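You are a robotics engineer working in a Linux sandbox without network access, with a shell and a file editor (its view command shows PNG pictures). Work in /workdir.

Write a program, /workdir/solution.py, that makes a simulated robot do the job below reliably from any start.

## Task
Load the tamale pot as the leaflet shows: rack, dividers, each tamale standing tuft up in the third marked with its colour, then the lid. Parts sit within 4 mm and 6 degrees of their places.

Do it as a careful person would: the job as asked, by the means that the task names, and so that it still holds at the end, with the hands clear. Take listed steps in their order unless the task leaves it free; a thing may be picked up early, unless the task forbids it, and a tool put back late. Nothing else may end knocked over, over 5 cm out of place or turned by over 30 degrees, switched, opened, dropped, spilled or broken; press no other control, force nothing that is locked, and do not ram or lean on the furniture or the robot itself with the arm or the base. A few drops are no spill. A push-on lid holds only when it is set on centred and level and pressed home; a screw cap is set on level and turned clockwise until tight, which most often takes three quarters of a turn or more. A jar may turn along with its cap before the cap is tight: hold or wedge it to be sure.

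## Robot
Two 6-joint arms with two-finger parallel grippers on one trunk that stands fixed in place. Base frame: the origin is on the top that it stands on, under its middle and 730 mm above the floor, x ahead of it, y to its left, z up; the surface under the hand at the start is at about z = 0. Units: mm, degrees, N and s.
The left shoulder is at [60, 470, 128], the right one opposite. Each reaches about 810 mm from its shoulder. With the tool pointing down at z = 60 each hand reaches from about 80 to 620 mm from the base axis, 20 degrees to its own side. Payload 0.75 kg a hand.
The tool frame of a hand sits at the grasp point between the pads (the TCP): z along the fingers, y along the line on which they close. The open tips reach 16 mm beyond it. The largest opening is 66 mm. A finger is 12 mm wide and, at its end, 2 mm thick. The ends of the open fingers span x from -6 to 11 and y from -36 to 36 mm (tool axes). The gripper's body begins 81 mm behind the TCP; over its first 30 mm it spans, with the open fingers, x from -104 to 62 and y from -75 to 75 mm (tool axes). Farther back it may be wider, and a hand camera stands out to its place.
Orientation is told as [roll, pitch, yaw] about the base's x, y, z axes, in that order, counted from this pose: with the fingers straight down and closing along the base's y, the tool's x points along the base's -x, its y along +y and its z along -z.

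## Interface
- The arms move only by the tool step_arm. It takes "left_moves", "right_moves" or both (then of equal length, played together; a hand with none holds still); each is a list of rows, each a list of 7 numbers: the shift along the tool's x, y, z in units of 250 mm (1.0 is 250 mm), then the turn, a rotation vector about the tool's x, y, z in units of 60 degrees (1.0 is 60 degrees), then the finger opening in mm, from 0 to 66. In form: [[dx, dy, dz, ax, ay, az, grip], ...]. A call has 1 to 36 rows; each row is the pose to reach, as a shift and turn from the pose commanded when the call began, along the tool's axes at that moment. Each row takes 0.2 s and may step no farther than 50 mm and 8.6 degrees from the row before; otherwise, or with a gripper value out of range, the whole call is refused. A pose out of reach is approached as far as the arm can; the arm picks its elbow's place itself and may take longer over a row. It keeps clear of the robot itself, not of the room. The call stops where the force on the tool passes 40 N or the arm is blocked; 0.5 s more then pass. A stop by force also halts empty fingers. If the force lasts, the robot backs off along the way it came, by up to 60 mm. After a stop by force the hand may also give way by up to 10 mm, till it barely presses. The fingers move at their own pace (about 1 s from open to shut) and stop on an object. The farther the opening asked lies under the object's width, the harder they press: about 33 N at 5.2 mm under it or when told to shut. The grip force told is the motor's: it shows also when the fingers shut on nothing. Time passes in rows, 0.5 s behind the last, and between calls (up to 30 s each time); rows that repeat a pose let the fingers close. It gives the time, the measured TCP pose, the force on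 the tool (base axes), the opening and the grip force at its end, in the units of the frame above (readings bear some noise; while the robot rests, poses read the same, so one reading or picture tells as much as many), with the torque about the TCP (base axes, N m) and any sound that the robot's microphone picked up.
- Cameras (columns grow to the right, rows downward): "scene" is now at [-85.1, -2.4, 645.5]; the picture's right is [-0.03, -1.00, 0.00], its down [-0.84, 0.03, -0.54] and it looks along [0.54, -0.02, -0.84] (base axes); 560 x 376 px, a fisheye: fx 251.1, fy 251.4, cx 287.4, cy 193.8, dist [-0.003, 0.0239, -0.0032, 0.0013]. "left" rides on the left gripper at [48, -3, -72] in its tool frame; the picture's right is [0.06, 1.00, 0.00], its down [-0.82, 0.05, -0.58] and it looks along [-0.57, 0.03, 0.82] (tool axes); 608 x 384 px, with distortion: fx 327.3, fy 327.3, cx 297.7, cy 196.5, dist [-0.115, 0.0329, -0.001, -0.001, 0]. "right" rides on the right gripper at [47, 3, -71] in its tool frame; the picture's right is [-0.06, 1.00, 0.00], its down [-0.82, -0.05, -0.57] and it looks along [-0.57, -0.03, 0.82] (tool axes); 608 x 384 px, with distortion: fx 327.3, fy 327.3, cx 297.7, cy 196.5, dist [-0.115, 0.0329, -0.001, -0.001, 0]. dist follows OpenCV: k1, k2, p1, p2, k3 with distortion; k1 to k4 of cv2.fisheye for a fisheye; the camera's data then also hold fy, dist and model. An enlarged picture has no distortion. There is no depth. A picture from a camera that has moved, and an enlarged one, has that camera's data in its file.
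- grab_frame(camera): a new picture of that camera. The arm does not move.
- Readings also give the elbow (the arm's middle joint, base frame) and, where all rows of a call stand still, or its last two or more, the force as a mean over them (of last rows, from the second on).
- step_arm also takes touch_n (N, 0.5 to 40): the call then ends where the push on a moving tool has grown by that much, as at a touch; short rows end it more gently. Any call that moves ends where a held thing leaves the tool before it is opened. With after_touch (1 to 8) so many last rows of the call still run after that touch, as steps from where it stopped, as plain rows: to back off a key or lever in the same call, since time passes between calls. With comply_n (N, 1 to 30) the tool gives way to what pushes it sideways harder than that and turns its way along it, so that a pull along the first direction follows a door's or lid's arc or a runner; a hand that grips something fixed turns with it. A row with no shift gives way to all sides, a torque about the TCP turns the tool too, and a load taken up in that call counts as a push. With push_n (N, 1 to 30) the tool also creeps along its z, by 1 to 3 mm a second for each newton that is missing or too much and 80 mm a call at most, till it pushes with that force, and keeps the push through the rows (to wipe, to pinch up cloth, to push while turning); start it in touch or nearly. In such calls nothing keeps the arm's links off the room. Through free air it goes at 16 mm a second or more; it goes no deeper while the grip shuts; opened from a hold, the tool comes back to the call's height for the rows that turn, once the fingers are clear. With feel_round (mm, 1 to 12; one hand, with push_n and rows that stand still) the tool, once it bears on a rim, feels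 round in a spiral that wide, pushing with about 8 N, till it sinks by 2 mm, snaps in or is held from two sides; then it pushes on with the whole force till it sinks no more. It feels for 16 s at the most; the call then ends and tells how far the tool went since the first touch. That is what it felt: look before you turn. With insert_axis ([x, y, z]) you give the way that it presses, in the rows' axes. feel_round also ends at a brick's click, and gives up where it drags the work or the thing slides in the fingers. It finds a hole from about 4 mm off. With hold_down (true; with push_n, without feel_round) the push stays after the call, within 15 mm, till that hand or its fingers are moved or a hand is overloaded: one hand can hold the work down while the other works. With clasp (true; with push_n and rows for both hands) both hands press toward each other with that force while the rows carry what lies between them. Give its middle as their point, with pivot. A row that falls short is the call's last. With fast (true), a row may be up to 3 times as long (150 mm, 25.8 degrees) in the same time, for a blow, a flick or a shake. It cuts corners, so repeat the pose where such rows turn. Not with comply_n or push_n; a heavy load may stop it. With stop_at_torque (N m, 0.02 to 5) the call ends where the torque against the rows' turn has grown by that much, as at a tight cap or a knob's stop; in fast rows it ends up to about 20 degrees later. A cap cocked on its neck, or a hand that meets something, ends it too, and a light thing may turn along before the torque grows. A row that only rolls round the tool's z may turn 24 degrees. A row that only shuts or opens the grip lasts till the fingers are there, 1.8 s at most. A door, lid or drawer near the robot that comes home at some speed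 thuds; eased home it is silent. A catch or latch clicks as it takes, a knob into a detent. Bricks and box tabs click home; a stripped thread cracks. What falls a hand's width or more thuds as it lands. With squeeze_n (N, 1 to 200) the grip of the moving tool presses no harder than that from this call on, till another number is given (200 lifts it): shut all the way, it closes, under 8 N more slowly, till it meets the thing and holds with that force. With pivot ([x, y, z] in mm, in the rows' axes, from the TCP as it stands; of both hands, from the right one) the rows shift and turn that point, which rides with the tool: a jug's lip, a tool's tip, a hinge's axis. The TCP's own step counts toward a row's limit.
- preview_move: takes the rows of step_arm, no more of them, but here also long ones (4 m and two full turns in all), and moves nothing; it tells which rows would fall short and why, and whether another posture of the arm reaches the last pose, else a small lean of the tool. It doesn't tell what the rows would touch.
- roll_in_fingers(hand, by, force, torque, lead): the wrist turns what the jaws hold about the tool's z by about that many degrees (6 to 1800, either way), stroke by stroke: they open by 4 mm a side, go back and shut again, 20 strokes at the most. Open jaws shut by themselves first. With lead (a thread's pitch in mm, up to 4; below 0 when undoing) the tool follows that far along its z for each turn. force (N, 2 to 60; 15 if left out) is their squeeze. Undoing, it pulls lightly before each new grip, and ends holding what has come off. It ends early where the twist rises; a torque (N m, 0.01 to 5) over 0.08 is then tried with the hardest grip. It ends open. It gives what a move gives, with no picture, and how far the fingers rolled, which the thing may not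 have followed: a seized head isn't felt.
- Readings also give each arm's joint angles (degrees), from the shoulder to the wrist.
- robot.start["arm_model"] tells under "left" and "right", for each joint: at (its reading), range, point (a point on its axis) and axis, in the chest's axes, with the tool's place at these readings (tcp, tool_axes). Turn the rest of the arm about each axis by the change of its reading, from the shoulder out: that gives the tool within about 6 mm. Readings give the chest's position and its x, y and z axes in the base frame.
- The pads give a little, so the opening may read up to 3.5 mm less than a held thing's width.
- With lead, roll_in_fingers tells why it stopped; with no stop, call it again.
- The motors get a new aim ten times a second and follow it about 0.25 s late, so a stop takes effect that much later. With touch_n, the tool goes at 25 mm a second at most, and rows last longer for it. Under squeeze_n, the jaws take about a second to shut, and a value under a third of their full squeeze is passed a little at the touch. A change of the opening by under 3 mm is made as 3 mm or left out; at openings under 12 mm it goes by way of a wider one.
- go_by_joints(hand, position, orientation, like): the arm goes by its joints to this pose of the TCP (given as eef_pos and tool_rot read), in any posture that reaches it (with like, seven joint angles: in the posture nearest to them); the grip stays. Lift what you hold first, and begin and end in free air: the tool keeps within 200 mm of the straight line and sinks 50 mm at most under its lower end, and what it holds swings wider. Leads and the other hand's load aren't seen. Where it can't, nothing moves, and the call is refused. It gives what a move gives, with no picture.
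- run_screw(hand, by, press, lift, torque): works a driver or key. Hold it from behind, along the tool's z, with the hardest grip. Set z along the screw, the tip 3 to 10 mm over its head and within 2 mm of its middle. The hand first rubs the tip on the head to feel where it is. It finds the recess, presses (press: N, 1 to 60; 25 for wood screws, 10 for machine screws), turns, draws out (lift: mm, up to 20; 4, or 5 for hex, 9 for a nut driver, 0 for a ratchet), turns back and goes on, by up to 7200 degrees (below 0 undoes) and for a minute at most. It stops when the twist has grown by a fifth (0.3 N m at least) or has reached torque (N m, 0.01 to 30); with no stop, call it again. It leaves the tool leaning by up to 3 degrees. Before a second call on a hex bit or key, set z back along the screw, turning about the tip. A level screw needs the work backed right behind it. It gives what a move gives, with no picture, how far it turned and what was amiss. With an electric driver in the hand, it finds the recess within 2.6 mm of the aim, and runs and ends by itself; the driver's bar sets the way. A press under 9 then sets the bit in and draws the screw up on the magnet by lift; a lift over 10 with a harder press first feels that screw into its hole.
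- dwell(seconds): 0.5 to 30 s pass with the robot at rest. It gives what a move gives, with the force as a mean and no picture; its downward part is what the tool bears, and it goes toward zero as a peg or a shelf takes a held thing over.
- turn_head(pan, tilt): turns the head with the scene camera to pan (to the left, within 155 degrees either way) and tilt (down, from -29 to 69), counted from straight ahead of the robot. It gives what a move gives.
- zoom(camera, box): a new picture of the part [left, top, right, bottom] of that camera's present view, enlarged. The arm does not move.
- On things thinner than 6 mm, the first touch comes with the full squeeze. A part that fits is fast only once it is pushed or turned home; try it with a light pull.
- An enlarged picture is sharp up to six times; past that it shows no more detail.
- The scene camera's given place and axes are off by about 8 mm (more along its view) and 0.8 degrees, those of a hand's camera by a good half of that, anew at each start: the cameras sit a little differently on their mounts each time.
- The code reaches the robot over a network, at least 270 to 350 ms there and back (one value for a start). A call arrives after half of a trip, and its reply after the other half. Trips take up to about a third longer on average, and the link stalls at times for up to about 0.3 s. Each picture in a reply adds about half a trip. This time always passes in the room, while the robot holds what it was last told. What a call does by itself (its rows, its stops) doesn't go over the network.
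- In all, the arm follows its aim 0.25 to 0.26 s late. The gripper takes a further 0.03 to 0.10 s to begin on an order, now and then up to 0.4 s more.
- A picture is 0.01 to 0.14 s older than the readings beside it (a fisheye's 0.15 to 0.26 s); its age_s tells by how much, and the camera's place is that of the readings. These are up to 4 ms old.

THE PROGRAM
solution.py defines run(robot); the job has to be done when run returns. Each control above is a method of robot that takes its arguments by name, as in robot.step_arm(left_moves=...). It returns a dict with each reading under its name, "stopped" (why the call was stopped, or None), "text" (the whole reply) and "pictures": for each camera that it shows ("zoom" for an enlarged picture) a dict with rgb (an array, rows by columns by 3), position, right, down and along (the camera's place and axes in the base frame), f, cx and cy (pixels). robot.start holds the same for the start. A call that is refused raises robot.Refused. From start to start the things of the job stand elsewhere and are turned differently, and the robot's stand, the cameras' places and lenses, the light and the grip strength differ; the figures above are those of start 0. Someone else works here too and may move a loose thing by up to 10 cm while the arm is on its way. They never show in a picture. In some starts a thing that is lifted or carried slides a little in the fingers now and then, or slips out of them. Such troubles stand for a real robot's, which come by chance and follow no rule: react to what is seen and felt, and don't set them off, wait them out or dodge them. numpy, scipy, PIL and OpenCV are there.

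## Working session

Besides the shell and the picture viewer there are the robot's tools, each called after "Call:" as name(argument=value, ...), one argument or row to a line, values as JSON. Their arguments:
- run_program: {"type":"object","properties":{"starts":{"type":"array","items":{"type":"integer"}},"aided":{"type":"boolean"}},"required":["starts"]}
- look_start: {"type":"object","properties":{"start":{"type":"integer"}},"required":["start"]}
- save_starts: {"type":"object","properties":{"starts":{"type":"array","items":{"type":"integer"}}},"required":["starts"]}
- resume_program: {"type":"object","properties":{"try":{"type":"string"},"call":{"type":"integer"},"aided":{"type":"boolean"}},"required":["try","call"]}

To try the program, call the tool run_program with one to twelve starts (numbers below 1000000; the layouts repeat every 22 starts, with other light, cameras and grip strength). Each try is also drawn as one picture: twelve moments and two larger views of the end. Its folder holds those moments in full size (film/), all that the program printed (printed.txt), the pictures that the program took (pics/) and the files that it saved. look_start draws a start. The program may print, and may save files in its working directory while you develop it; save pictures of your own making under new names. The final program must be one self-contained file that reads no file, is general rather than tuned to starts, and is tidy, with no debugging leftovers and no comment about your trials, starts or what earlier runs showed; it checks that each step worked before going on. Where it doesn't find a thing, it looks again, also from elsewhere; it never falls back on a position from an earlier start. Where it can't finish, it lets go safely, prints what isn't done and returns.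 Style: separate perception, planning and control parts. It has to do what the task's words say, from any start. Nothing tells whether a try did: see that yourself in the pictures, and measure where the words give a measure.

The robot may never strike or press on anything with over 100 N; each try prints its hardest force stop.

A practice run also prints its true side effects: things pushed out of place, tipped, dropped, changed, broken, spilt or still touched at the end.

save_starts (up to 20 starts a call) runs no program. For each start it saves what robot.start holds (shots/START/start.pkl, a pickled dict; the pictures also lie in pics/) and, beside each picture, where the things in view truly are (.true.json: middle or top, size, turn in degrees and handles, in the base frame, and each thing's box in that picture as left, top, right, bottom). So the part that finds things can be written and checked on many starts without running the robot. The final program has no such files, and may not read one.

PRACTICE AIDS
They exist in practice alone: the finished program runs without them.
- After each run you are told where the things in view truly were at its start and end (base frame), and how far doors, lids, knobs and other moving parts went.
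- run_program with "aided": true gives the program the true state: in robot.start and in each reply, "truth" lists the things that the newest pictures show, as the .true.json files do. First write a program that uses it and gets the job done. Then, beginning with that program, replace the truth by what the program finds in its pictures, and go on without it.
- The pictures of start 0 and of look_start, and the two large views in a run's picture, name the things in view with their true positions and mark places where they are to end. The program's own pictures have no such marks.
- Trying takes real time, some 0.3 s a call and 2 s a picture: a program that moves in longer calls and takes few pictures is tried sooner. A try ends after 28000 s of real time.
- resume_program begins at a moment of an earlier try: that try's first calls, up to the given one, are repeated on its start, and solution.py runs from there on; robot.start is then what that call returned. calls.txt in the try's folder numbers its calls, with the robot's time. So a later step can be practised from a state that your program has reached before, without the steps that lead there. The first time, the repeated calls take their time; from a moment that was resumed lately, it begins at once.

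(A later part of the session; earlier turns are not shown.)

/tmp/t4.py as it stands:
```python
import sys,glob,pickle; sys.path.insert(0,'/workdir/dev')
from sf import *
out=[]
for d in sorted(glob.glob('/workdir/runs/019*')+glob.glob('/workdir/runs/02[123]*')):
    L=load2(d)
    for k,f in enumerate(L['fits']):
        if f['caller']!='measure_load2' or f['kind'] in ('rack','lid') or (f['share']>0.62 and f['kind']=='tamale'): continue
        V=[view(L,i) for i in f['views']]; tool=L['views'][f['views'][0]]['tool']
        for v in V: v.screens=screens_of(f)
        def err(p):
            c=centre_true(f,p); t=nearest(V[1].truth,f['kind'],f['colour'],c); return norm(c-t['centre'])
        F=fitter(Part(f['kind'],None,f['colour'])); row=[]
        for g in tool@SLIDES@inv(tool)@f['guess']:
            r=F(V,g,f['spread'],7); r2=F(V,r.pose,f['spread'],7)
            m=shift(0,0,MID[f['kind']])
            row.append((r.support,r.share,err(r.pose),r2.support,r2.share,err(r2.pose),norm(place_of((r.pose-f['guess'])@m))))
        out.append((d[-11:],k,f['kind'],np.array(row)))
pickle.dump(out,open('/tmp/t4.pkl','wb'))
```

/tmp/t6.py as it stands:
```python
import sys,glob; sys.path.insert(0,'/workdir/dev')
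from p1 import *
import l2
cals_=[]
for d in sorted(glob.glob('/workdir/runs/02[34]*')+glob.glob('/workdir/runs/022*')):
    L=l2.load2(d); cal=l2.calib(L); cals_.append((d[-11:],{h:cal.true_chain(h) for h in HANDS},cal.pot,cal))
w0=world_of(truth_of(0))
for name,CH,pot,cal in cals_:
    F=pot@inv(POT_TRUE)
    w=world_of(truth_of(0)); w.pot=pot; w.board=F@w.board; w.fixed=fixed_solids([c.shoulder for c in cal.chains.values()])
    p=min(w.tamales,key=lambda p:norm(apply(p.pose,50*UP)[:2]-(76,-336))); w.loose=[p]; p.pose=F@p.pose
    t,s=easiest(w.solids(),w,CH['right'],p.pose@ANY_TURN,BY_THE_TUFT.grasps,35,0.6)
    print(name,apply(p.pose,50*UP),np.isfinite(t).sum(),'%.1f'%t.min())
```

```bash
cd /workdir && cat src/45_plan.py
```

```text
# ======================================================================================
# Planning: grasps and ways
# ======================================================================================

STAND_OFF = 70.0     # from this far back along the fingers the hand comes in, and there it goes back to
WIDE, NARROW, SNUG = 24.0, 14.0, 9.0    # how much wider than a part the fingers open, by the room there is
EASY, FAIR = 6.5, 10.0    # a transfer that costs less ends the search for one of its kind, or of any kind


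def raised(poses, height):
    return shift(0, 0, height) @ poses


def backed(poses, distance):
    return poses @ shift(0, 0, -np.asarray(distance, float))


def hover_height(world, pose):
    """How far above a resting pose a part hangs clear of the pot's rim or of the table."""
    rim = place_of(world.pot)[2] + POT_HEIGHT
    return np.where(world.in_pot(pose), np.maximum(rim + 10 - place_of(pose)[..., 2], 25), 35.0)


def strain(solids, chain, tools, rise, opening):
    """How hard it is for an arm to come to each tool pose and to leave it; infinite if it cannot."""
    ways = np.stack([tools, raised(tools, 0.12 * rise), raised(tools, 0.3 * rise), raised(tools, rise),
                     backed(tools, 0.3 * STAND_OFF), backed(tools, STAND_OFF)], 1)
    joints = chain.joints(ways)
    slack = chain.slack(joints).min(1)
    able = (slack > 0) & (np.ptp(joints, axis=1).max(-1) < 70)
    costs = np.full(len(tools), np.inf)
    if able.any():
        gap = arm_clearance(solids, chain, joints[able].reshape(-1, 6), opening).reshape(able.sum(), -1).min(1)
        twist = ((joints[able, 0][:, [3, 5]] / [100, 140]) ** 2).sum(-1)
        costs[able] = np.where(gap > -1.5, 25 / (np.maximum(gap, -1.5) + 4) + 4 / (slack[able] + 2) + twist, np.inf)
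    return costs


def easiest(solids, world, chain, poses, grasps, opening, slope):
    """For each grasp, the least strain with the part in any of the poses, and which pose that is."""
    tools = poses[:, None] @ grasps
    slopes = np.abs(tools[..., 2, 1])
    level = slopes < slopes.min() + slope
    rise = np.broadcast_to(hover_height(world, poses)[:, None], level.shape)
    costs = np.full(level.shape, np.inf)
    costs[level] = strain(solids, chain, tools[level], rise[level], opening) + 4 * (slopes[level] - slopes.min())
    for failed in world.failed:
        near, alike = norm(place_of(tools - failed)) < 20, norm((tools - failed)[..., :3, 2]) < 0.2
        costs += near * (2 + 18 * alike)
    return costs.min(0), costs.argmin(0)


@dataclass
class Transfer:
    """One arm takes a part at `source` with a grasp and sets it down at `target`."""
    cost: float
    hand: str
    part: Part
    shape: Shape
    opening: float
    grasp: np.ndarray
    source: np.ndarray
    target: np.ndarray
    seat: Seat = None


def plan_transfer(world, chains, part, shape, targets, spare):
    """The easiest way to bring a part to one of the target poses, or None."""
    sources, targets = part.pose @ shape.alike, (targets[:, None] @ shape.alike).reshape(-1, 4, 4)
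    opening, best = shape.width + (SNUG if world.in_pot(part.pose) else spare), None
    for hand, chain in chains.items() if len(targets) else ():
        taking, source = easiest(world.solids(), world, chain, sources, shape.grasps, opening, shape.slope)
        able = np.isfinite(taking)
        if able.any():
            grasps = shape.grasps[able]
            leaving, target = easiest(world.solids(part), world, chain, targets, grasps, shape.width + SNUG, 0.12)
            costs = taking[able] + leaving + 2 * (spare < WIDE)
            k = costs.argmin()
            if costs[k] < (best.cost if best else np.inf):
                best = Transfer(costs[k], hand, part, shape, opening, grasps[k], sources[source[able][k]], targets[target[k]])
    return best


def retarget(world, chain, plan, grasp):
    """The easiest of the alike target poses with a grasp that has changed on the way, or None."""
    targets = plan.target @ plan.shape.alike
    costs, which = easiest(world.solids(), world, chain, targets, grasp[None], plan.shape.width + SNUG, 0.12)
    return targets[which[0]] if np.isfinite(costs[0]) else None


def roomiest(world, chains, part, places, most):
    """Of places for the middle of a part, a few that have room round them and are easy to reach."""
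    solids = [solid for solid in world.solids(part) if solid.bounds[1][2] > BOARD_TOP + 1]
    solids += [solid for chain in chains.values() for solid in keep_outs(chain)]
    room = np.min([solid.distance(places * [1, 1, 0] + 25 * UP) for solid in solids], 0)
    reach = np.min([np.abs(norm(places - chain.shoulder) - 330) for chain in chains.values()], 0)
    merit = np.minimum(room, 110) - 0.1 * reach - 0.05 * norm(places - place_of(part.pose))
    merit[(room < 50) | world.in_pot(shift(places))] = -np.inf
    chosen = []
    while len(chosen) < most and np.isfinite(merit.max(initial=-np.inf)):
        chosen.append(places[merit.argmax()])
        merit[norm(places - chosen[-1]) < 70] = -np.inf
    return np.reshape(chosen, (-1, 3))


def free_spots(world, chains, part):
    """Level places on the board or the table where a tamale can be set down."""
    places = grid(np.arange(130, 480, 20), np.arange(-480, 481, 20), [0])
    places = places[(np.abs(beyond_board(world.board, places)) > 35) & (np.abs(places[:, 1] - part.pose[1, 3]) < 280)]
    places[:, 2] = ground(world.board, places)
    return shift(roomiest(world, chains, part, places, 5))


def pull_targets(world, chains, part):
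    """Poses with more room to which a lying tamale can be pulled in a straight line."""
    middle, spheres = apply(part.pose, TAMALE_HEIGHT / 2 * UP), part.shape.balls
    steps = polar(*grid([60, 100], np.arange(0, 360, 20)).T)
    swept = apply(shift(np.linspace(0, 1, 12)[:, None, None] * steps + 6 * UP) @ part.pose, spheres[:, :3])
    gaps = clearance(world.solids(part), swept.reshape(-1, len(spheres), 3), spheres[:, 3]).reshape(12, -1)
    ends = (middle + steps)[gaps.min(0) > min(gaps[0, 0], 3) - 1]
    ends = ends[(np.abs(ends[:, 1]) < 490) & (ends[:, 0] > 0) & (ground(world.board, ends) == ground(world.board, middle))]
    return shift(roomiest(world, chains, part, ends, 3) - middle) @ part.pose


def loadings(world, chains, parts, spare):
    """Transfers that bring one of the parts straight into its seat."""
    for part, seat in itertools.product(parts, world.open_seats):
        if part.name == seat.name and not part.lies:
            plan = plan_transfer(world, chains, part, part.shape, (world.pot @ seat.pose)[None], spare)
            if plan:
                yield replace(plan, seat=seat)


def lay_targets(world, chains, part, spots):
    """Poses in which a tamale can be laid on one of the spots such that it is easy to stand up."""
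    laid = turn("z", np.arange(90, 271, 30)) @ shift(-TAMALE_HEIGHT / 2, 0, TAMALE_RADIUS) @ turn("y", 90)
    targets = []
    for spot, pose in itertools.product(spots, laid):
        moved = replace(part, pose=spot @ pose)
        after = replace(world, loose=[moved if other is part else other for other in world.loose])
        plan = plan_transfer(after, chains, moved, BY_THE_BODY, spot[None], WIDE)
        if plan and plan.cost < EASY:
            targets.append(moved.pose)
    return np.reshape(targets, (-1, 4, 4))


def detours(world, chains, parts, spare):
    """Transfers that stand a tamale up, lay it down handier, or pull it into the open."""

    def ways(part):
        spots = free_spots(world, chains, part)
        yield part.shape, spots, 0
        if part.lies:
            yield BY_THE_BODY, lay_targets(world, chains, part, spots[:3]), 3
        if part.lies and not world.in_pot(part.pose):
            yield BY_THE_TUFT, pull_targets(world, chains, part), 2

    for part in parts:
        for shape, targets, extra in ways(part):
            for former in (part.pose, *part.trail):
                targets = targets[apart(targets, former) | (targets[:, :3, 2] @ former[:3, 2] < 0.9)]
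            plan = plan_transfer(world, chains, part, shape, targets, spare)
            if plan:
                yield replace(plan, cost=plan.cost + extra)


def cheapest(plans, enough):
    best = None
    for plan in plans:
        if best is None or plan.cost < best.cost:
            best = plan
        if best.cost < enough:
            break
    return best


def best_transfer(world, chains):
    """What is best moved next, or None. What has gone astray in the pot comes first."""
    kinds = {seat.kind for seat in world.open_seats}
    parts = [part for part in world.loose if world.in_pot(part.pose)] or [part for part in world.loose if part.kind in kinds]
    parts.sort(key=lambda part: (part.lies, -norm(place_of(part.pose) - place_of(world.pot)) * (part.kind == "divider")))
    tamales = [part for part in parts if part.kind == "tamale"]
    searches = (cheapest(search(world, chains, some, spare), enough)
                for search, some, enough in ((loadings, parts, EASY), (detours, tamales, FAIR)) for spare in (WIDE, NARROW))
    return cheapest(filter(None, searches), FAIR)


def straight_way(chain, first, last):
    """Joint angles that take the tool straight from one pose to another."""
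    step = to_step(inv(first) @ last)
    return chain.joints(blend(first, last, np.linspace(0, 1, 3 + int(max(norm(step[:3]) / 6, norm(step[3:]) / 2)))))


def arched_way(chain, first, last, arch, upward):
    """Joint angles between two postures, the shoulder leaning back by `arch` in the middle.

    `upward`, a direction in the tool frame, is kept from swaying on the way.
    """
    shares = np.linspace(0, 1, 4 + int(np.abs(last - first).max() / 2.5 + arch))[:, None]
    line = first + shares * (last - first)
    _, wrist, tool = chain.links(line)
    arched = chain.links(line - arch * np.sin(np.pi * shares) * [0, 1, 0, 0, 0, 0])[1]
    sway = np.zeros((len(line), 3))
    if upward is not None:
        now = tool[:, :3, :3] @ upward
        wanted = unit(now[0] + shares * (now[-1] - now[0]))
        sway = unit(np.cross(now, wanted)) * np.degrees(np.arccos(np.clip((now * wanted).sum(-1), -1, 1)))[:, None]
    return chain.joints(from_step(np.hstack([arched, sway])) @ shift(-wrist) @ tool)


@dataclass
class Exit:
    """Straight legs of joint angles that lead from a pose into the open, and the room where they end."""
    legs: list
    end: np.ndarray
    room: float
    cost: float = 0.0


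class Pathfinder:
    """Finds ways among solids for an arm and what it holds: out into the open, across, and in again."""

    def __init__(self, solids, chain, opening, part=None, grasp=None):
        self.solids, self.chain, self.opening = solids, chain, opening
        self.load = part and balls(apply(inv(grasp), part.shape.balls[:, :3]), part.shape.balls[:, 3])
        self.upward = grasp[2, :3] if part and not part.lies else None

    def gaps(self, way):
        slack = self.chain.slack(way)
        if slack.min() > min(slack[[0, -1]].min(), 0) - 3 and np.abs(np.diff(way, axis=0)).max() < 15:
            return arm_clearance(self.solids, self.chain, way, self.opening, self.load)
        return np.full(len(way), -np.inf)

    def extended(self, exit_, step):
        """An exit that goes on by a step, or None if that is out of reach or makes things tighter."""
        pose = self.chain.pose(exit_.end)
        way = straight_way(self.chain, pose, shift(step) @ pose)
        room = self.gaps(way)
        if not np.isfinite(room[0]) or room.min() < min(room[0], 2) - 2 or self.chain.slack(way[-1]) < 0:
            return None
        return Exit(exit_.legs + [way], way[-1], room[-1], exit_.cost + 30 + norm(step))

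    def columns(self, foot):
        """An exit, and those that go on from it straight up."""
        return [foot, *itertools.takewhile(bool, (self.extended(foot, height * UP) for height in (30, 60, 95, 130, 170)))]

    def exits(self, joints, sideways):
        here = Exit([], joints, self.gaps(np.array([joints] * 2))[0])
        steps = polar(*grid([40, 80], np.arange(0, 360, 45), [10]).T) if sideways else ()
        aside = [self.columns(foot) for foot in filter(None, (self.extended(here, step) for step in steps))]
        aside.sort(key=lambda column: -sum(exit_.room for exit_ in column))
        return [exit_ for column in [self.columns(here), *aside[:2]] for exit_ in column]

    def join(self, outs, ins):
        options = sorted(itertools.product(outs, ins, (0, 10, 20, 35)),
                         key=lambda option: option[0].cost + option[1].cost + 5 * option[2])
        tried = {}
        for margin, at_ends in ((24, 18), (18, 9), (9, 5), (3, 1)):
            for index, (first, last, arch) in enumerate(options):
                if min(first.room, last.room) < at_ends:
                    continue
                if index not in tried:
                    across = arched_way(self.chain, first.end, last.end, arch, self.upward)
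                    tried[index] = across, self.gaps(across)
                across, room = tried[index]
                tcp = place_of(self.chain.pose(across))
                from_ends = np.minimum(norm(tcp - tcp[0]), norm(tcp - tcp[-1]))
                if (room > np.minimum(at_ends - 1 + 0.1 * from_ends, margin)).all():
                    return first.legs + [across] + [leg[::-1] for leg in last.legs[::-1]]
        return None

    def way(self, joints, goal):
        """Legs of joint angles from a posture to a tool pose, or None."""
        goal = self.chain.joints(goal)
        ways = (self.join(self.exits(joints, first), self.exits(goal, last))
                for first, last in ((False, False), (True, False), (False, True)))
        return next(filter(None, ways), None)


def next_transfer(world, chains):
    """The best transfer for which there is a way to carry the part, or None."""
    for _ in range(6):
        plan = best_transfer(world, chains)
        if plan is None or plan.shape is BY_THE_TUFT:
            return plan
        chain = chains[plan.hand]
        first, last = (raised(pose, hover_height(world, pose)) @ plan.grasp for pose in (plan.source, plan.target))
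        if Pathfinder(world.solids(plan.part), chain, plan.shape.width, plan.part, plan.grasp).way(chain.joints(first), last):
            return plan
        world.failed.append(plan.source @ plan.grasp)
    return None
```

```bash
cd /workdir && cat src/60_ctrl.py src/70_rig.py src/80_scout.py
```

```text
# ======================================================================================
# Control
# ======================================================================================

FAST, SLOW = 220.0, 70.0    # mm a second


def read_pose(readings, hand):
    angles = Rotation.from_euler("xyz", readings[f"{hand}_tool_rot"], degrees=True)
    return make_pose(angles.as_matrix() @ FINGERS_DOWN, readings[f"{hand}_eef_pos"])


class Arm:
    """Moves one arm along true joint angles, making up for reading errors, sag and friction."""

    # How far each joint's aim has to lead it. The rows: always, for each 300 mm that the elbow
    # stands out from the shoulder, and for each 300 mm that the tool stands out from the wrist.
    SAG = np.array([[0, -0.57, -0.44, 0, -0.03, 0], [0, -0.8, 0, 0, 0, 0], [0, 0, -0.29, 0, -0.22, 0]])
    FRICTION = np.array([[0.17, 0.51, 0.42, 0.19, 0.24, 0.18], [0, 0.48, 0, 0, 0, 0], [0, 0, 0, 0, 0, 0]])

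    def __init__(self, robot, name, calibration):
        self.robot, self.name, self.calibration = robot, name, calibration
        self.read_chain = calibration.chains[name]
        self.note(robot.start)
        self.lose_aim()
        self.opening = self.width
        self.part, self.grasp = None, np.eye(4)

    def note(self, readings):
        self.read = self.read_chain.joints(read_pose(readings, self.name))
        self.width, self.force = readings[f"{self.name}_grip_width"], np.array(readings[f"{self.name}_wrist_force"])

    @property
    def chain(self):
        return self.calibration.true_chain(self.name)

    @property
    def joints(self):
        return self.read + self.chain.offsets

    @property
    def pose(self):
        return self.chain.pose(self.joints)

    @property
    def held_pose(self):
        return self.pose @ inv(self.grasp)

    @property
    def is_empty(self):
        """Whether the fingers have shut on nothing."""
        return self.width < 0.3

    def leads(self, joints, ways):
        """How far the aim has to lead the joints when they turn these ways (-1, 0 or 1)."""
        elbow, wrist, tool = self.read_chain.links(joints)
        out = unit((wrist - self.read_chain.shoulder) * [1, 1, 0]) / 300
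        spans = (elbow - self.read_chain.shoulder, place_of(tool) - wrist)
        levers = np.stack([np.ones(out.shape[:-1]), *((span * out).sum(-1) for span in spans)], -1)
        return levers @ self.SAG + ways * (levers @ self.FRICTION) + self.bias

    def lose_aim(self):
        """Rows count from the robot's own aim. Where that is not known, reckon it from the readings."""
        self.bias = np.zeros(6)
        self.aim = self.read_chain.pose(self.read + self.leads(self.read, 0))

    def anchor(self):
        """Give the robot an aim outright, at the place where the arm is. The tool has to be free."""
        self.lose_aim()
        angles = Rotation.from_matrix(self.aim[:3, :3] @ FINGERS_DOWN).as_euler("xyz", degrees=True)
        with contextlib.suppress(self.robot.Refused):
            self.note(self.robot.go_by_joints(hand=self.name, position=place_of(self.aim).tolist(), orientation=angles.tolist(),
                                              like=np.insert(self.read, 2, 0.0).tolist()))

    def send(self, aims, **options):
        for first in range(0, len(aims), 36):
            some = aims[first:first + 36]
            opening = float(np.clip(self.opening, 0, 66))
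            rows = [[*step, opening] for step in (to_step(inv(self.aim) @ some) / np.repeat([250, 60], 3)).tolist()]
            try:
                readings = self.robot.step_arm(**{f"{self.name}_moves": rows}, **options)
            except self.robot.Refused as refusal:
                raise Trouble(f"the {self.name} arm refused a move: {refusal}") from refusal
            self.note(readings)
            self.aim = some[-1]
            if readings["stopped"] or "out of reach" in readings["text"]:
                self.lose_aim()
                raise Trouble(f"the {self.name} arm did not get through: {readings['stopped'] or 'out of reach'}")

    def follow(self, path, speed, free=True):
        """Pass through a dense list of joint angles, at up to `speed` mm a second, easing in and out.

        A move that is `free` of any touch shows how far the leads are off.
        """
        goals, ways = [self.read], [np.zeros(6)]
        for joints in path - self.chain.offsets:
            moves = np.abs(joints - goals[-1]) > 0.06
            ways.append(np.where(moves, np.sign(joints - goals[-1]), ways[-1]))
            goals.append(np.where(moves, joints, goals[-1]))
        aims = goals + self.leads(np.array(goals), np.array(ways))
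        aims[0] = self.read_chain.joints(self.aim)
        poses = self.read_chain.pose(aims)
        steps = to_step(inv(poses[:-1]) @ poses[1:])
        rows = np.max([norm(steps[:, :3]) / (0.2 * speed), norm(steps[:, 3:]) / 7.5, np.abs(np.diff(aims, axis=0)).max(1) / 9], 0)
        gone = np.concatenate([[0], np.cumsum(rows + 1e-6)])
        count = int(np.ceil(gone[-1] + 1.5)) if gone[-1] > 1 else 1
        pace = np.minimum(np.minimum(np.arange(1, count + 1), np.arange(count, 0, -1)) / 2.2, 1)
        marks = gone[-1] * np.cumsum(pace) / pace.sum()
        self.send(self.read_chain.pose(np.column_stack([np.interp(marks, gone, column) for column in aims.T])))
        if free:
            self.bias += 0.3 * np.clip(goals[-1] - self.read, -0.5, 0.5) * np.abs(ways[-1])

    def straight(self, goal, speed, free=True):
        self.follow(straight_way(self.chain, self.pose, goal)[1:], speed, free)

    def settle(self, goal, within):
        """Bring what the hand holds, or else the tool, to a pose. A degree counts as a millimetre."""
        for _ in range(4):
            if norm(to_step(inv(goal) @ self.held_pose) * [1, 1, 0.4, 1, 1, 1]) < within:
                break
            self.straight(goal @ self.grasp, SLOW)

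    def grip(self, opening, **options):
        self.opening = opening
        self.send(np.array([self.aim] * 2), **options)

    def rest(self):
        """Let the fingers come to a stand."""
        self.note(self.robot.dwell(seconds=2))


class Eyes:
    """Takes pictures and gives them their calibrated poses."""

    def __init__(self, robot, calibration):
        self.robot, self.calibration = robot, calibration
        self.scene = None

    def placed(self, view):
        view.pose = self.calibration.camera_pose(view.camera, view.told)
        return view

    def grab(self, camera):
        return self.placed(View(camera, self.robot.grab_frame(camera=camera)["pictures"][camera]))

    def overview(self, pan, tilt):
        self.robot.turn_head(pan=pan, tilt=tilt)
        self.scene = self.grab("scene")
        return self.scene

    def from_hand(self, arm):
        return self.without(arm, self.grab(arm.name))

    def without(self, arm, view):
        """Leave out of a view what an arm covers."""
        for finger in finger_edges(arm.width, np.linspace(FINGERTIP, -55, 13)):
            view.hide(apply(arm.pose, finger.reshape(-1, 3)))
        if view.camera == "scene":
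            view.paint(view.hidden, apply(arm.pose, GRIPPER_BALLS[:, :3]), GRIPPER_BALLS[:, 3] + 3, 1)
            view.paint(view.hidden, *forearm_balls(arm.chain, arm.joints), 1)
        return view

    def zoom(self, point, span):
        """An enlarged scene picture, about `span` mm wide at a point."""
        scene, point = self.placed(self.scene), np.asarray(point, float)
        half = min(span / 2 * scene.scale(point), scene.size.min() / 2 - 1)
        middle = np.clip(scene.project(point), half, scene.size - half)
        box = np.round([*(middle - half), *(middle + half)]).astype(int).tolist()
        return self.placed(View("scene", self.robot.zoom(camera="scene", box=box)["pictures"]["zoom"]))


class Rig:
    """The arms and the eyes, and what is known of the work place."""

    def __init__(self, robot):
        start = robot.start
        chains = {hand: Chain(start["arm_model"][hand], np.array(start["chest position"])) for hand in HANDS}
        mounts = {hand: inv(read_pose(start, hand)) @ told_pose(start["pictures"][hand]) for hand in HANDS}
        self.calibration = Calibration(chains, mounts)
        self.arms = {hand: Arm(robot, hand, self.calibration) for hand in HANDS}
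        self.eyes = Eyes(robot, self.calibration)
        self.world = World(fixed_solids([chain.shoulder for chain in chains.values()]))

    @property
    def chains(self):
        return {hand: arm.chain for hand, arm in self.arms.items()}

    def way(self, arm, goal):
        finder = Pathfinder(self.world.solids(), arm.chain, max(arm.width, arm.opening), arm.part, arm.grasp)
        return finder.way(arm.joints, goal)

    def travel(self, arm, goal):
        arm.anchor()
        legs = self.way(arm, goal)
        if legs is None:
            raise Trouble(f"the {arm.name} arm finds no free way")
        for leg in legs:
            arm.follow(leg[1:], FAST)

    def park(self, but=None):
        """Bring the hands high to the sides, out of each other's way and out of the picture."""
        for hand, arm in self.arms.items():
            goal = shift(300, HANDS[hand] * 560, 340) @ pointing(HANDS[hand] * 20, 10)
            if arm is not but and norm(place_of(arm.pose - goal)) > 60:
                self.travel(arm, goal)

    def look(self, arm, point, heading, lean, spin, distance):
        """A picture of a point from a hand that stays above all things, or None where it cannot get."""
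        side = HANDS[arm.name]
        tool = pointing(-side * heading, lean, -side * spin)
        goal = shift(point - apply(tool @ self.calibration.mount(arm.name), np.array([0, -0.3, 1]) * distance)) @ tool
        goal[2, 3] = max(goal[2, 3], 225)
        if arm.chain.slack(arm.chain.joints(goal)) < 0 or self.way(arm, goal) is None:
            return None
        self.park(but=arm)
        self.travel(arm, goal)
        return self.eyes.from_hand(arm)


# ======================================================================================
# The job: finding out how things stand
# ======================================================================================

# Looks from a hand: heading, lean and spin of the tool, and the camera's distance.
MARK_LOOKS = ((60, 15, 0, 230), (60, 12, 65, 190), (60, 12, -65, 190), (85, 35, -20, 240), (35, 35, 20, 240),
              (60, 25, 0, 150), (60, 28, 100, 230), (60, 28, -100, 230))
INSIDE_LOOKS = ((60, 10, 75, 170), (60, 28, 0, 170), (60, 10, -75, 170))
TILES = grid([90, 290, 490], [-390, -130, 130, 390], [40])    # the middles of enlarged pictures of the table
BEHIND_POT = grid([140], [-50, 50], [30])                     # where the head's view is blocked
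CORNERS = grid([520, 200], [-330, 330], [40])
# How far a part may be from where it is thought to be, along and about its own axes.
AT_REST = {"rack": [4, 4, 3, 2, 2, 2], "divider": [1.5, 3, 2, 1.5, 0.3, 1], "lid": [4, 4, 2.5, 1, 1, 0.1],
           "tamale": [4, 4, 2, 0.5, 0.5, 0.1], "lying": [2.5, 4, 4, 4, 1.5, 0.1]}
IN_HAND = {"rack": [3, 3, 3, 4, 4, 2], "divider": [4, 1.5, 4, 1.5, 4, 1], "lid": [3, 3, 3, 4, 4, 0.1],
           "tamale": [3, 3, 3, 4, 4, 0.1]}
IN_SEAT = {"rack": [3, 3, 3, 3, 3, 2], "divider": [2, 3, 3, 3, 3, 2], "lid": [3, 3, 3, 3, 3, 0.1],
           "tamale": [3, 3, 2, 3, 3, 0.1]}
SEATED = {"rack": 4.0, "divider": 4.0, "lid": 4.0, "tamale": 3.5}    # a part seen farther from its place is set anew


class Scout:
    """Looks at the work place and keeps the knowledge of it up to date."""

    def __init__(self, rig):
        self.rig, self.world, self.eyes, self.calibration = rig, rig.world, rig.eyes, rig.calibration

    def locate_pot(self):
        world = self.world
        orders = [dict(zip(COLOURS, (180, 60 * side, -60 * side))) for side in (1, -1)]
        for pan, tilt in ((0, 64), (0, 55), (25, 60), (-25, 60)):
            wide = self.eyes.overview(pan, tilt)
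            pot, world.thirds = find_pot(wide, (330, 0), 250, np.arange(0, 360, 10), orders)
            if pot is not None:
                view = self.eyes.zoom(apply(pot, MARK_LEVEL * UP), 270)
                fit = self.sight_pot(view, pot, 30)
                if fit:
                    break
        else:
            raise Trouble("the pot is not to be seen")
        self.calibration.first_pot = upright([*place_of(fit.pose)[:2], BOARD_TOP], yaw_of(fit.pose))
        self.calibration.add(view, fit)
        world.pot = self.calibration.pot
        world.board = find_board(self.eyes.placed(wide), world.pot)
        world.seats = leaflet_seats(world.thirds)

    def sight_pot(self, view, guess, radius):
        """The pot's fit in a view whose own pose is in doubt, or None."""
        if radius:
            guess = find_pot(view, place_of(guess), radius, yaw_of(guess) + np.arange(-12, 13, 3), [self.world.thirds])[0]
        fit = None if guess is None else fit_pot([view], guess, self.world.thirds, [20, 20, 20, 5, 5, 5], 8 if radius else 5)
        return fit if fit and fit.support > 30 else None

    def calibrate(self):
        """Look at the pot's marks with each hand from several postures. Gives the views."""
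        views = []
        for arm in self.rig.arms.values():
            seen = 0
            for look in MARK_LOOKS:
                view = self.rig.look(arm, apply(self.world.pot, MARK_LEVEL * UP), *look)
                fit = view and self.sight_pot(view, self.calibration.pot, 0 if seen else 60)
                if fit:
                    seen += 1
                    self.calibration.add(view, fit)
                    views.append(view)
            if seen < 4:
                raise Trouble(f"the {arm.name} hand does not see the pot's marks")
        self.world.pot = self.calibration.pot
        return views

    def track_pot(self, search=False):
        """Follow the pot if it has shifted, or with `search` if it stands elsewhere. Gives the view used."""
        world = self.world
        guess = world.pot
        if search:
            yaws = yaw_of(world.pot) + np.arange(-45, 46, 3)
            found = find_pot(self.eyes.zoom(apply(guess, MARK_LEVEL * UP), 460), place_of(guess), 130, yaws, [world.thirds])[0]
            guess = guess if found is None else found
        view = self.eyes.zoom(apply(guess, MARK_LEVEL * UP), 270)
        view.screens = [solid for part in world.parts if part.kind == "lid" for solid in part.solids]
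        fit = fit_pot([view], guess, world.thirds, [3, 3, 0.05, 0.01, 0.01, 2], 5)
        if fit.support > 25:
            world.move_pot(fit.pose)
        elif not search:
            return self.track_pot(search=True)
        return view

    # ---- outside the pot

    def survey(self, hand_views=()):
        """Find the parts that are not in the pot: from the head, and those that are hidden from the hands."""
        world = self.world
        self.rig.park()
        world.board = find_board(self.eyes.placed(self.eyes.scene), self.calibration.pot)
        world.loose = [part for part in world.loose if world.in_pot(part.pose)]
        tiles = [self.eyes.zoom(middle, 380) for middle in TILES]
        self.find_metal_parts(list(zip(tiles, TILES)))
        self.find_tamales(tiles)
        self.find_tamales(tiles + [self.eyes.placed(view) for view in hand_views])
        for point in (*(place_of(world.pot) + BEHIND_POT), *CORNERS):
            if not any(world.missing(seat.name) for seat in world.seats):
                break
            arm = self.rig.arms["left" if point[1] > 0 else "right"]
            heading = abs(bearing(point - arm.chain.shoulder))
            looks = [self.rig.look(arm, point, heading + swing, 25, spin, 260) for swing, spin in ((-10, 0), (15, 50))]
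            views = list(filter(None, looks))
            self.find_metal_parts([(view, point) for view in views])
            self.find_tamales(tiles + views)

    def confirm(self, kind, guess, view, spread, screens=()):
        """Note a likely part if an enlarged picture bears it out, or else the hand's picture that showed it."""
        part = Part(kind, guess)
        for witness in [self.eyes.zoom(apply(guess, part.middle), 250)] + [view] * (view.camera != "scene"):
            part.pose = fit_part([witness], part, [guess], spread, 5, self.world.solids() + list(screens))
            if part.pose is not None and not self.world.in_pot(part.pose):
                self.world.loose.append(part)
                return True
        return False

    def find_metal_parts(self, sights):
        """Add the rack, the lid and the dividers if they are missing. Each sight is a view and its middle."""
        world = self.world

        def likely(kind, search, least):
            found = [(score, (pose, view)) for view, middle in sights * bool(world.missing(kind))
                     for score, pose in search(view, shift(*middle[:2], BOARD_TOP))]
            return itertools.takewhile(lambda _: world.missing(kind), ranked(found, least))

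        for pose, view in likely("rack", lambda view, near: [find_rack(view, raised(near, -3), 170, np.arange(0, 120, 4))], 0.05):
            self.confirm("rack", pose, view, [6, 6, 5, 5, 5, 3])
        for pose, view in likely("lid", lambda view, near: [find_lid(view, near, 170)], 0.6):
            self.confirm("lid", pose, view, [8, 8, 3, 3, 3, 0.1])
        for pose, view in likely("divider", lambda view, near: find_dividers(view, world.board, place_of(near), 145), 0.5):
            new = all(norm(place_of(pose - part.pose)) > 40 for part in world.loose) and not world.in_pot(pose)
            if new and self.confirm("divider", pose, view, [4, 4, 0.3, 2, 0.3, 1], [stand_solid(pose)]):
                world.stands = [stand for stand in world.stands if norm(place_of(stand - pose)) > 30] + [world.loose[-1].pose]

    def find_tamales(self, views):
        """Add the missing tamales that the views show. Where two colours claim one, the likelier has it."""
        world, found = self.world, []
        for colour in COLOURS:
            wanted = world.missing(f"{colour} tamale")
            if wanted:
                poses = likely_rests(views, colour, world.pot, world.board)
                for other in world.tamales:
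                    poses = poses[apart(poses, other.pose)]
                known = [other.pose for other in world.tamales if other.colour == colour]
                found += [(merit, Part("tamale", pose, colour))
                          for merit, pose in best_tamales(views, colour, poses, world.pot, resting_spread, known, wanted)]
        for part in ranked(found, 0):
            if all(apart(part.pose, other.pose) for other in world.tamales):
                world.loose.append(part)

    # ---- inside the pot

    def inspect(self):
        """See what is in the pot and whether it sits right. What does not is counted as loose."""
        world = self.world
        self.rig.park()
        world.loose = [part for part in world.loose if not world.in_pot(part.pose)]
        doubtful = [seat for seat in world.open_seats if seat.visits and world.missing(seat.name)]
        due = [seat for seat in world.seats if seat.part or seat in doubtful]
        scene = self.track_pot(search=True)
        if not due or due[-1].kind == "lid" and self.examine(due.pop(), [scene]):
            return
        looks = [self.rig.look(self.rig.arms["right"], apply(world.pot, 110 * UP), *look) for look in INSIDE_LOOKS]
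        for seat in due[len(due) > 1:]:
            self.examine(seat, [scene, *filter(None, looks)])

    def examine(self, seat, views):
        """Note whether a part is in its seat or askew near it. Gives whether it was seen at all."""
        world, place = self.world, self.world.pot @ seat.pose
        part, seat.part = Part(seat.kind, place, seat.colour), None
        part.pose = fit_part(views, part, near_seat(views[0], seat.kind, place), IN_SEAT[seat.kind], 6, world.solids())
        if part.pose is None:
            return False
        distance, angle = off_seat(part, place)
        if distance < (SEATED[seat.kind] if seat.visits < 4 else 6) and angle < 6:
            seat.part = part
        else:
            world.loose.append(part)
        return True
```

```bash
cd /workdir && cat src/90_job.py; cat dev/p1.py; cat dev/build.sh
```

```text
# ======================================================================================
# The job: moving the parts
# ======================================================================================

# The stops on a part's way down into its seat: how far it is drawn in from the wall, and its height.
DESCENTS = {"rack": ((0, 125), (0, 107), (0, 93), (0, 76)), "divider": ((3, 124), (3, 104), (0, 90), (0, 74)),
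            "tamale": ((0, 122), (0, 66), (0, 14)), "lid": ((0, 14),)}
PRESS = 2.0    # how far below its resting place a part is aimed
# The ways in which a part may have slid or swung between the fingers, in the tool frame.
SLIDES = np.concatenate([shift(grid([0, -9, 9], [0], [0, 9, 18])),
                         *(shift(0, 0, PINCH + out) @ turn("y", [-12, 12, -24, 24]) @ shift(0, 0, -PINCH) for out in (0, 9))])


class Handler:
    """Carries out transfers."""

    def __init__(self, rig, scout):
        self.rig, self.scout, self.world, self.eyes = rig, scout, rig.world, rig.eyes
        self.plan = self.seen_grasp = self.seen_share = None

    def transfer(self, plan):
        self.plan, arm = plan, self.rig.arms[plan.hand]
        self.rig.park(but=arm)
        arm.opening = plan.opening
        self.rig.travel(arm, backed(plan.source @ plan.grasp, STAND_OFF))
        self.scout.track_pot()
        self.take(arm, plan)
        if plan.shape is BY_THE_TUFT:
            self.pull(arm, plan)
        else:
            arm.straight(raised(arm.pose, float(hover_height(self.world, plan.source))), SLOW)
            if plan.seat:
                self.put_in(arm, plan)
            else:
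                self.set_down(arm, plan.target)
        self.release(arm)
        self.check(arm, plan)

    def take(self, arm, plan):
        """Close in on the part under the eye of the hand's camera, and grip it."""
        part, world, start = plan.part, self.world, arm.pose
        spread = IN_SEAT[part.kind] if world.in_pot(part.pose) else AT_REST["lying" if part.lies else part.kind]
        try:
            for distance in (0.4 * STAND_OFF, 0):
                guesses = [plan.source, *shift(polar(9.0, np.arange(0, 360, 90))) @ plan.source]
                seen = fit_part([self.eyes.from_hand(arm)], part, guesses, spread, 6, world.solids(part))
                if seen is None:
                    raise Trouble(f"the {part.name} is not where it was")
                plan.source = seen
                arm.straight(backed(seen @ plan.grasp, distance), SLOW)
            arm.settle(plan.source @ plan.grasp, 1.8)
            arm.grip(0, squeeze_n=plan.shape.squeeze)
            if arm.is_empty or not -7 < arm.width - plan.shape.width < 5:
                raise Trouble(f"the fingers did not get hold of the {part.name}")
        except Trouble:
            world.failed.append(plan.source @ plan.grasp)
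            arm.grip(plan.opening)
            arm.straight(start, SLOW)
            raise
        world.loose.remove(part)
        part.trail += (plan.source,)
        arm.part, arm.grasp = part, inv(plan.source) @ arm.pose

    def pull(self, arm, plan):
        tool = shift(place_of(plan.target @ plan.grasp - arm.pose) * [1, 1, 0]) @ arm.pose
        for goal in (raised(arm.pose, 6), raised(tool, 6), tool):
            arm.straight(goal, SLOW, free=False)

    def check_hold(self, arm):
        if arm.is_empty or arm.width < self.plan.shape.width - 8:
            raise Trouble(f"the {arm.part.name} has slipped")

    def measure_load(self, arm):
        """Measure how the part sits in the fingers, and note how the hand's camera alone sees it."""
        self.check_hold(arm)
        part, solids = arm.part, self.world.solids()
        views = [self.eyes.from_hand(arm)]
        if self.world.in_pot(arm.held_pose):
            views.append(self.eyes.without(arm, self.eyes.zoom(apply(arm.held_pose, 20 * UP), 270)))
        for count in range(len(views), 0, -1):
            seen = fit_part(views[:count], part, arm.pose @ SLIDES @ inv(arm.grasp), IN_HAND[part.kind], 7, solids)
            if seen is not None:
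                arm.grasp = inv(seen) @ arm.pose
                fit = fitter(part)(views[:1], seen, IN_HAND[part.kind], 7)
                self.seen_grasp, self.seen_share = inv(fit.pose) @ arm.pose, fit.share
                return
        raise Trouble(f"the {part.name} does not sit in the fingers as it should")

    def has_slid(self, arm):
        """Whether the hand's camera sees the part elsewhere in the fingers than when it was measured."""
        self.check_hold(arm)
        part, view, before = arm.part, self.eyes.from_hand(arm), arm.pose @ inv(self.seen_grasp)
        view.screens = self.world.solids()
        fit, middle = fitter(part)([view], before, IN_HAND[part.kind], 7), apply(before, part.middle)
        across = np.cross(apply(fit.pose, part.middle) - middle, view.towards(middle))
        return norm(across) > 3.5 or fit.share < 0.45 * self.seen_share and part.kind != "divider"

    def target(self, plan):
        """Where the part is to go, with the pot as it stands now."""
        if not plan.seat:
            return plan.target
        place = self.world.pot @ plan.seat.pose
        return min(place @ plan.shape.alike, key=lambda pose: norm(pose[:3, 0] - plan.target[:3, 0]))

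    def put_in(self, arm, plan):
        """Bring the part over its seat, measure it there and lower it; where it catches, begin anew."""
        world, part = self.world, plan.part
        hover = float(hover_height(world, plan.target)) + 5
        plan.seat.visits += 1
        for _ in range(6):
            above = raised(self.target(plan), hover)
            self.rig.travel(arm, self.showing(arm, above) @ arm.grasp)
            self.measure_load(arm)
            if norm(to_step(inv(plan.grasp) @ arm.grasp) * [0.4, 0.4, 0.4, 1, 1, 1]) > 9:
                target = retarget(world, arm.chain, plan, arm.grasp)
                if target is None:
                    raise Trouble(f"the {part.name} has slid too far in the fingers")
                plan.target, plan.grasp = target, arm.grasp
                continue
            if part.kind == "divider":
                self.rig.travel(arm, above @ arm.grasp)
            if self.lower(arm, self.target(plan), DESCENTS[part.kind]):
                return
            arm.straight(raised(arm.pose, place_of(above - arm.held_pose)[2]), SLOW, free=False)
            self.scout.track_pot()
        raise Trouble(f"the {part.name} does not go into its place")

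    def showing(self, arm, pose):
        """A pose near the given one in which the scene camera sees a divider's face."""
        if arm.part.kind != "divider" or abs(pose[0, 1]) > 0.5:
            return pose
        middle = shift(place_of(self.world.pot))
        return min(middle @ turn("z", [-60, 60]) @ inv(middle) @ pose,
                   key=lambda turned: np.abs(arm.chain.joints(turned @ arm.grasp)[3:]).sum())

    def lower(self, arm, target, stops):
        """Lower the part stop by stop. Gives whether it came down without catching or sliding."""
        inwards = unit(place_of(self.world.pot - target) * [1, 1, 0])
        for inset, height in (*stops, (0, -PRESS)):
            goal = shift(inset * inwards + height * UP) @ target
            arm.straight(goal @ arm.grasp, SLOW, free=height > 0)
            lag = place_of(arm.held_pose)[2] - max(place_of(goal)[2], place_of(target)[2])
            if lag > 8 or lag > 4.5 and arm.force[2] > 7:
                return False
            if height > 0:
                arm.settle(goal, 1.5)
                if self.has_slid(arm):
                    return False
        return True

    def release(self, arm):
        """Open the fingers just enough, and back away along them."""
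        part = arm.part
        arm.grip(arm.width + SNUG)
        part.pose, arm.part, arm.grasp = arm.held_pose, None, np.eye(4)
        self.world.loose.append(part)
        arm.straight(backed(arm.pose, 0.4 * STAND_OFF), SLOW, free=False)
        arm.opening = max(arm.opening, self.plan.opening)
        arm.straight(backed(arm.pose, 0.6 * STAND_OFF), FAST)

    def check(self, arm, plan):
        """See that the part has stayed where it was put."""
        world, part, place = self.world, plan.part, self.target(plan)
        spread = IN_SEAT[part.kind] if plan.seat else AT_REST["lying" if part.lies else part.kind]
        guess = place if plan.shape is not BY_THE_TUFT else part.pose
        seen = fit_part([self.eyes.from_hand(arm)], part, [guess], spread, 6, world.solids(part))
        if seen is None:
            raise Trouble(f"the {part.name} is not seen where it was put")
        part.pose = seen
        if plan.seat:
            distance, angle = off_seat(part, place)
            if distance > 7 or angle > 7:
                raise Trouble(f"the {part.name} does not sit right")
            world.loose.remove(part)
            part.pose, plan.seat.part = blend(place, seen, [0.5])[0], part

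    def set_down(self, arm, pose):
        """Bring the part over a place of rest and lower it until it bears."""
        self.rig.travel(arm, raised(pose, float(hover_height(self.world, pose))) @ arm.grasp)
        if self.plan.shape is not BY_THE_BODY:
            with contextlib.suppress(Trouble):
                self.measure_load(arm)
        for height in (22, 14, 7, 2, -PRESS):
            if arm.is_empty:
                raise Trouble(f"the {arm.part.name} has slipped")
            arm.straight(raised(pose, height) @ arm.grasp, SLOW, free=False)
            if place_of(arm.held_pose - pose)[2] > height + 5:
                break

    def let_go(self):
        """Empty the hand: what it still holds goes back to where it came from."""
        arm = self.plan and self.rig.arms[self.plan.hand]
        if not arm or not arm.part:
            return
        arm.rest()
        if not arm.is_empty and self.plan.shape is not BY_THE_TUFT:
            self.set_down(arm, self.plan.source)
        if arm.is_empty:
            arm.part, arm.grasp = None, np.eye(4)
            arm.straight(raised(arm.pose, 40), SLOW)
        else:
            self.release(arm)


class Job:
    """Takes the leaflet's steps in their order, and looks anew after each setback."""

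    MOST_SETBACKS, MOST_IDLE_ROUNDS, MOST_TRANSFERS = 20, 3, 60

    def __init__(self, robot):
        self.rig = Rig(robot)
        self.world, self.scout = self.rig.world, Scout(self.rig)
        self.handler = Handler(self.rig, self.scout)
        self.transfers = self.idle_rounds = 0

    def begin(self):
        self.rig.park()
        self.scout.locate_pot()
        self.scout.survey(self.scout.calibrate())

    def resume(self):
        self.handler.let_go()
        self.scout.inspect()
        self.scout.survey()

    def load(self):
        """Fill the open seats. The contents are inspected before the lid goes on, and the lid after."""
        world = self.world
        while world.open_seats and self.transfers < self.MOST_TRANSFERS:
            plan = next_transfer(world, self.rig.chains)
            if plan is None:
                self.idle_rounds += 1
                raise Trouble(f"no {world.open_seats[0].name} is within reach")
            self.transfers, self.idle_rounds = self.transfers + 1, 0
            self.handler.transfer(plan)
            if plan.seat and all(seat.kind == "lid" for seat in world.open_seats):
                self.scout.inspect()

    def run(self):
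        for _ in range(self.MOST_SETBACKS):
            try:
                (self.resume if self.world.parts else self.begin)()
                self.load()
                break
            except Trouble as trouble:
                print("Setback:", trouble)
            if self.idle_rounds == self.MOST_IDLE_ROUNDS:
                break
        for step in (self.handler.let_go, self.rig.park):
            with contextlib.suppress(Trouble):
                step()
        left = [seat.name for seat in self.world.seats if not seat.part] if self.world.seats else ["everything"]
        print("Not done, not in place: " + ", ".join(left) if left else "Done: the pot is loaded and the lid is on.")


def run(robot):
    Job(robot).run()
from lg import *
import json
class Old(Chain): pass
C=cals(); cal=C[RUNS[1]]
chains={}
for h,c in cal.chains.items(): c.read_shoulder=c.shoulder; c.offsets=np.zeros(6); chains[h]=c
def truth_of(n):
    T=[]
    for f in glob.glob(f'/workdir/shots/{n}/pics/*.true.json'):
        d=json.load(open(f)); d=d if isinstance(d,list) else d.get('things',d)
        for t in d:
            if not any(u['name']==t['name'] and norm(np.array(u['centre'])-t['centre'])<10 for u in T): T.append(t)
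    return T
def world_of(T):
    w=World(fixed_solids([c.shoulder for c in chains.values()]),POT_TRUE,dict(pink=180,red=60,green=-60),upright([337,-2,9]))
    w.seats=leaflet_seats(w.thirds)
    for t in T:
        c=np.array(t['centre'],float)
        if 'rack' in t['name']: w.loose.append(Part('rack',upright(c-[0,0,54],t['yaw']+90)))
        elif 'lid' in t['name']: w.loose.append(Part('lid',upright(c-[0,0,21.5])))
        elif 'divider' in t['name']: w.loose.append(Part('divider',upright(c-[0,0,49]))); w.stands.append(w.loose[-1].pose)
        elif t['name'].endswith('tamale'): w.loose.append(Part('tamale',tamale_truth(t),t['name'].split()[0]))
    for c in COLOURS:
        if w.missing(c+' tamale'): w.loose.append(Part('tamale',shift(470,0,9),c))
    return w
def plan_way(s,ch,q,goal,op,p=None,g=None): return Pathfinder(s,ch,op,p,g).way(q,goal)
PARK={h:shift(300,sg*560,340)@pointing(sg*20,10) for h,sg in (('left',1),('right',-1))}
def sim(n,verbose=True,noisy=False):
    rng=np.random.default_rng(n); CH={h:c.corrected(rng.normal(0,1,6)*[.7,.5,.5,2.5,2,2.5],rng.normal(0,1,3)*[3,3,1]) if noisy else c for h,c in chains.items()}
    w=world_of(truth_of(n%22)); rng.shuffle(w.loose); q={h:CH[h].joints(PARK[h]) for h in CH}; t00=time.time(); worst=0; moves=0
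    while w.open_seats and moves<30:
        t0=time.time(); pl=next_transfer(w,CH); moves+=1
        if not pl: print(n,'NO PLAN',[(p.name,place_of(p.pose)) for p in w.loose]); break
        p=pl.part; ch=CH[pl.hand]; t1=time.time()
        a=pl.source@pl.grasp; b=pl.target@pl.grasp; sh=pl.shape; pull=sh is BY_THE_TUFT
        w1=plan_way(w.solids(),ch,q[pl.hand],backed(a,STAND_OFF),pl.opening)
        load=balls(apply(inv(pl.grasp),sh.balls[:,:3]),sh.balls[:,3])
        w2=[] if pull else plan_way(w.solids(p),ch,ch.joints(raised(a,35)),raised(b,hover_height(w,pl.target)),sh.width,p,pl.grasp)
        ga=arm_clearance(w.solids(),ch,ch.joints(a)[None],pl.opening)[0]; gb=arm_clearance(w.solids(p),ch,ch.joints(b)[None],sh.width+SNUG)[0]
        def ws(x): return 'NOWAY' if x is None else '/'.join(str(len(l)) for l in x)
        worst=max(worst,pl.cost)
        if verbose or w1 is None or w2 is None or pl.cost>10 or pull or (not pl.seat and (tilt_of(pl.target)>45 or not p.lies)): print(n,'%-12s %-5s %s cost %.1f lean %3.0f roll %.0f op %d'%(p.name,pl.hand,'PULL' if pull else 'seat' if pl.seat else 'lay' if tilt_of(pl.target)>45 else 'stand',pl.cost,180-tilt_of(pl.grasp),np.degrees(np.arcsin(abs(a[2,1]))),pl.opening),np.round(place_of(pl.source)),'%.1f'%ga,'->',np.round(place_of(pl.target)),'%.1f'%gb,ws(w1),ws(w2),'%.1f %.1f'%(t1-t0,time.time()-t1))
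        p.trail+=(p.pose,); p.pose=pl.target@(np.eye(4) if not noisy or pl.seat else shift(*rng.normal(0,2,2),0) if tilt_of(pl.target)<45 else np.eye(4)); q[pl.hand]=ch.joints(backed(b,STAND_OFF))
        if pl.seat: w.loose.remove(p); pl.seat.part=p
    print(n,'done %d moves %.0fs worst %.1f failed %d'%(moves,time.time()-t00,worst,len(w.failed)),flush=True)
if __name__=='__main__':
    for n in sys.argv[2:]: sim(int(n),sys.argv[1]=='v',int(n)>=22)
#!/bin/bash
cd /workdir
cat src/*.py > dev/core.py
if [ -n "$1" ]; then cat dev/core.py dev/harness.py dev/$1.py > solution.py; else cp dev/core.py solution.py; fi
python3 -c "import solution"
```

View /workdir/start0/pics/000_scene.png

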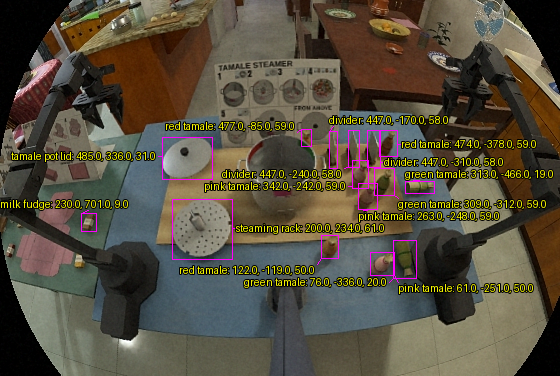

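```bash
cd /workdir/dev && export OMP_NUM_THREADS=1 && timeout 500 python3 /tmp/t6.py; ls ../runs | tail -30
```

```text
022_start22 [  75.87 -336.26   19.99] 12 7.8
022_start29 [  75.17 -334.19   20.08] 5 8.3
022_start30 [  76.46 -336.15   20.01] 11 7.9
022_start42 [  69.23 -336.92   20.  ] 15 7.8
022_start44 [  75.26 -336.93   20.01] 14 7.8
022_start53 [  76.27 -335.48   20.  ] 10 5.6
022_start56 [  78.01 -338.74   20.04] 1 12.4
022_start57 [  75.11 -334.5    20.02] 10 5.6
022_start59 [  78.99 -337.51   20.  ] 0 inf
022_start61 [  73.56 -332.82   20.  ] 13 5.6
023_start29 [  76.4  -334.39   20.05] 4 9.5
023_start53 [  76.52 -335.57   20.  ] 10 5.6
023_start62 [  71.45 -338.93   20.03] 16 7.8
023_start63 [  77.58 -336.98   20.06] 0 inf
023_start64 [  68.01 -337.08   20.  ] 14 7.8
023_start65 [  82.9  -334.5    20.04] 0 inf
023_start66 [  73.96 -336.79   20.02] 8 7.9
023_start67 [  75.29 -339.27   20.  ] 6 8.5
024_start68 [  77.99 -335.08   20.03] 10 5.6
024_start69 [  77.9  -341.05   20.03] 0 inf
024_start70 [  77.78 -335.47   20.01] 2 8.6
024_start71 [  74.43 -335.     20.  ] 16 5.6
024_start72 [  74.74 -334.61   20.04] 10 5.6
024_start73 [  73.73 -332.55   20.05] 4 9.3
024_start74 [  72.46 -335.26   20.  ] 16 7.1
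024_start75 [  77.43 -333.45   20.03] 10 5.6
024_start76 [  74.3  -336.2    20.01] 0 inf
024_start77 [  74.2  -335.35   20.  ] 14 5.6
021_start42
021_start43
022_start22
022_start29
022_start30
022_start42
022_start44
022_start53
022_start56
022_start57
022_start59
022_start61
023_start29
023_start53
023_start62
023_start63
023_start64
023_start65
023_start66
023_start67
024_start68
024_start69
024_start70
024_start71
024_start72
024_start73
024_start74
024_start75
024_start76
024_start77
```

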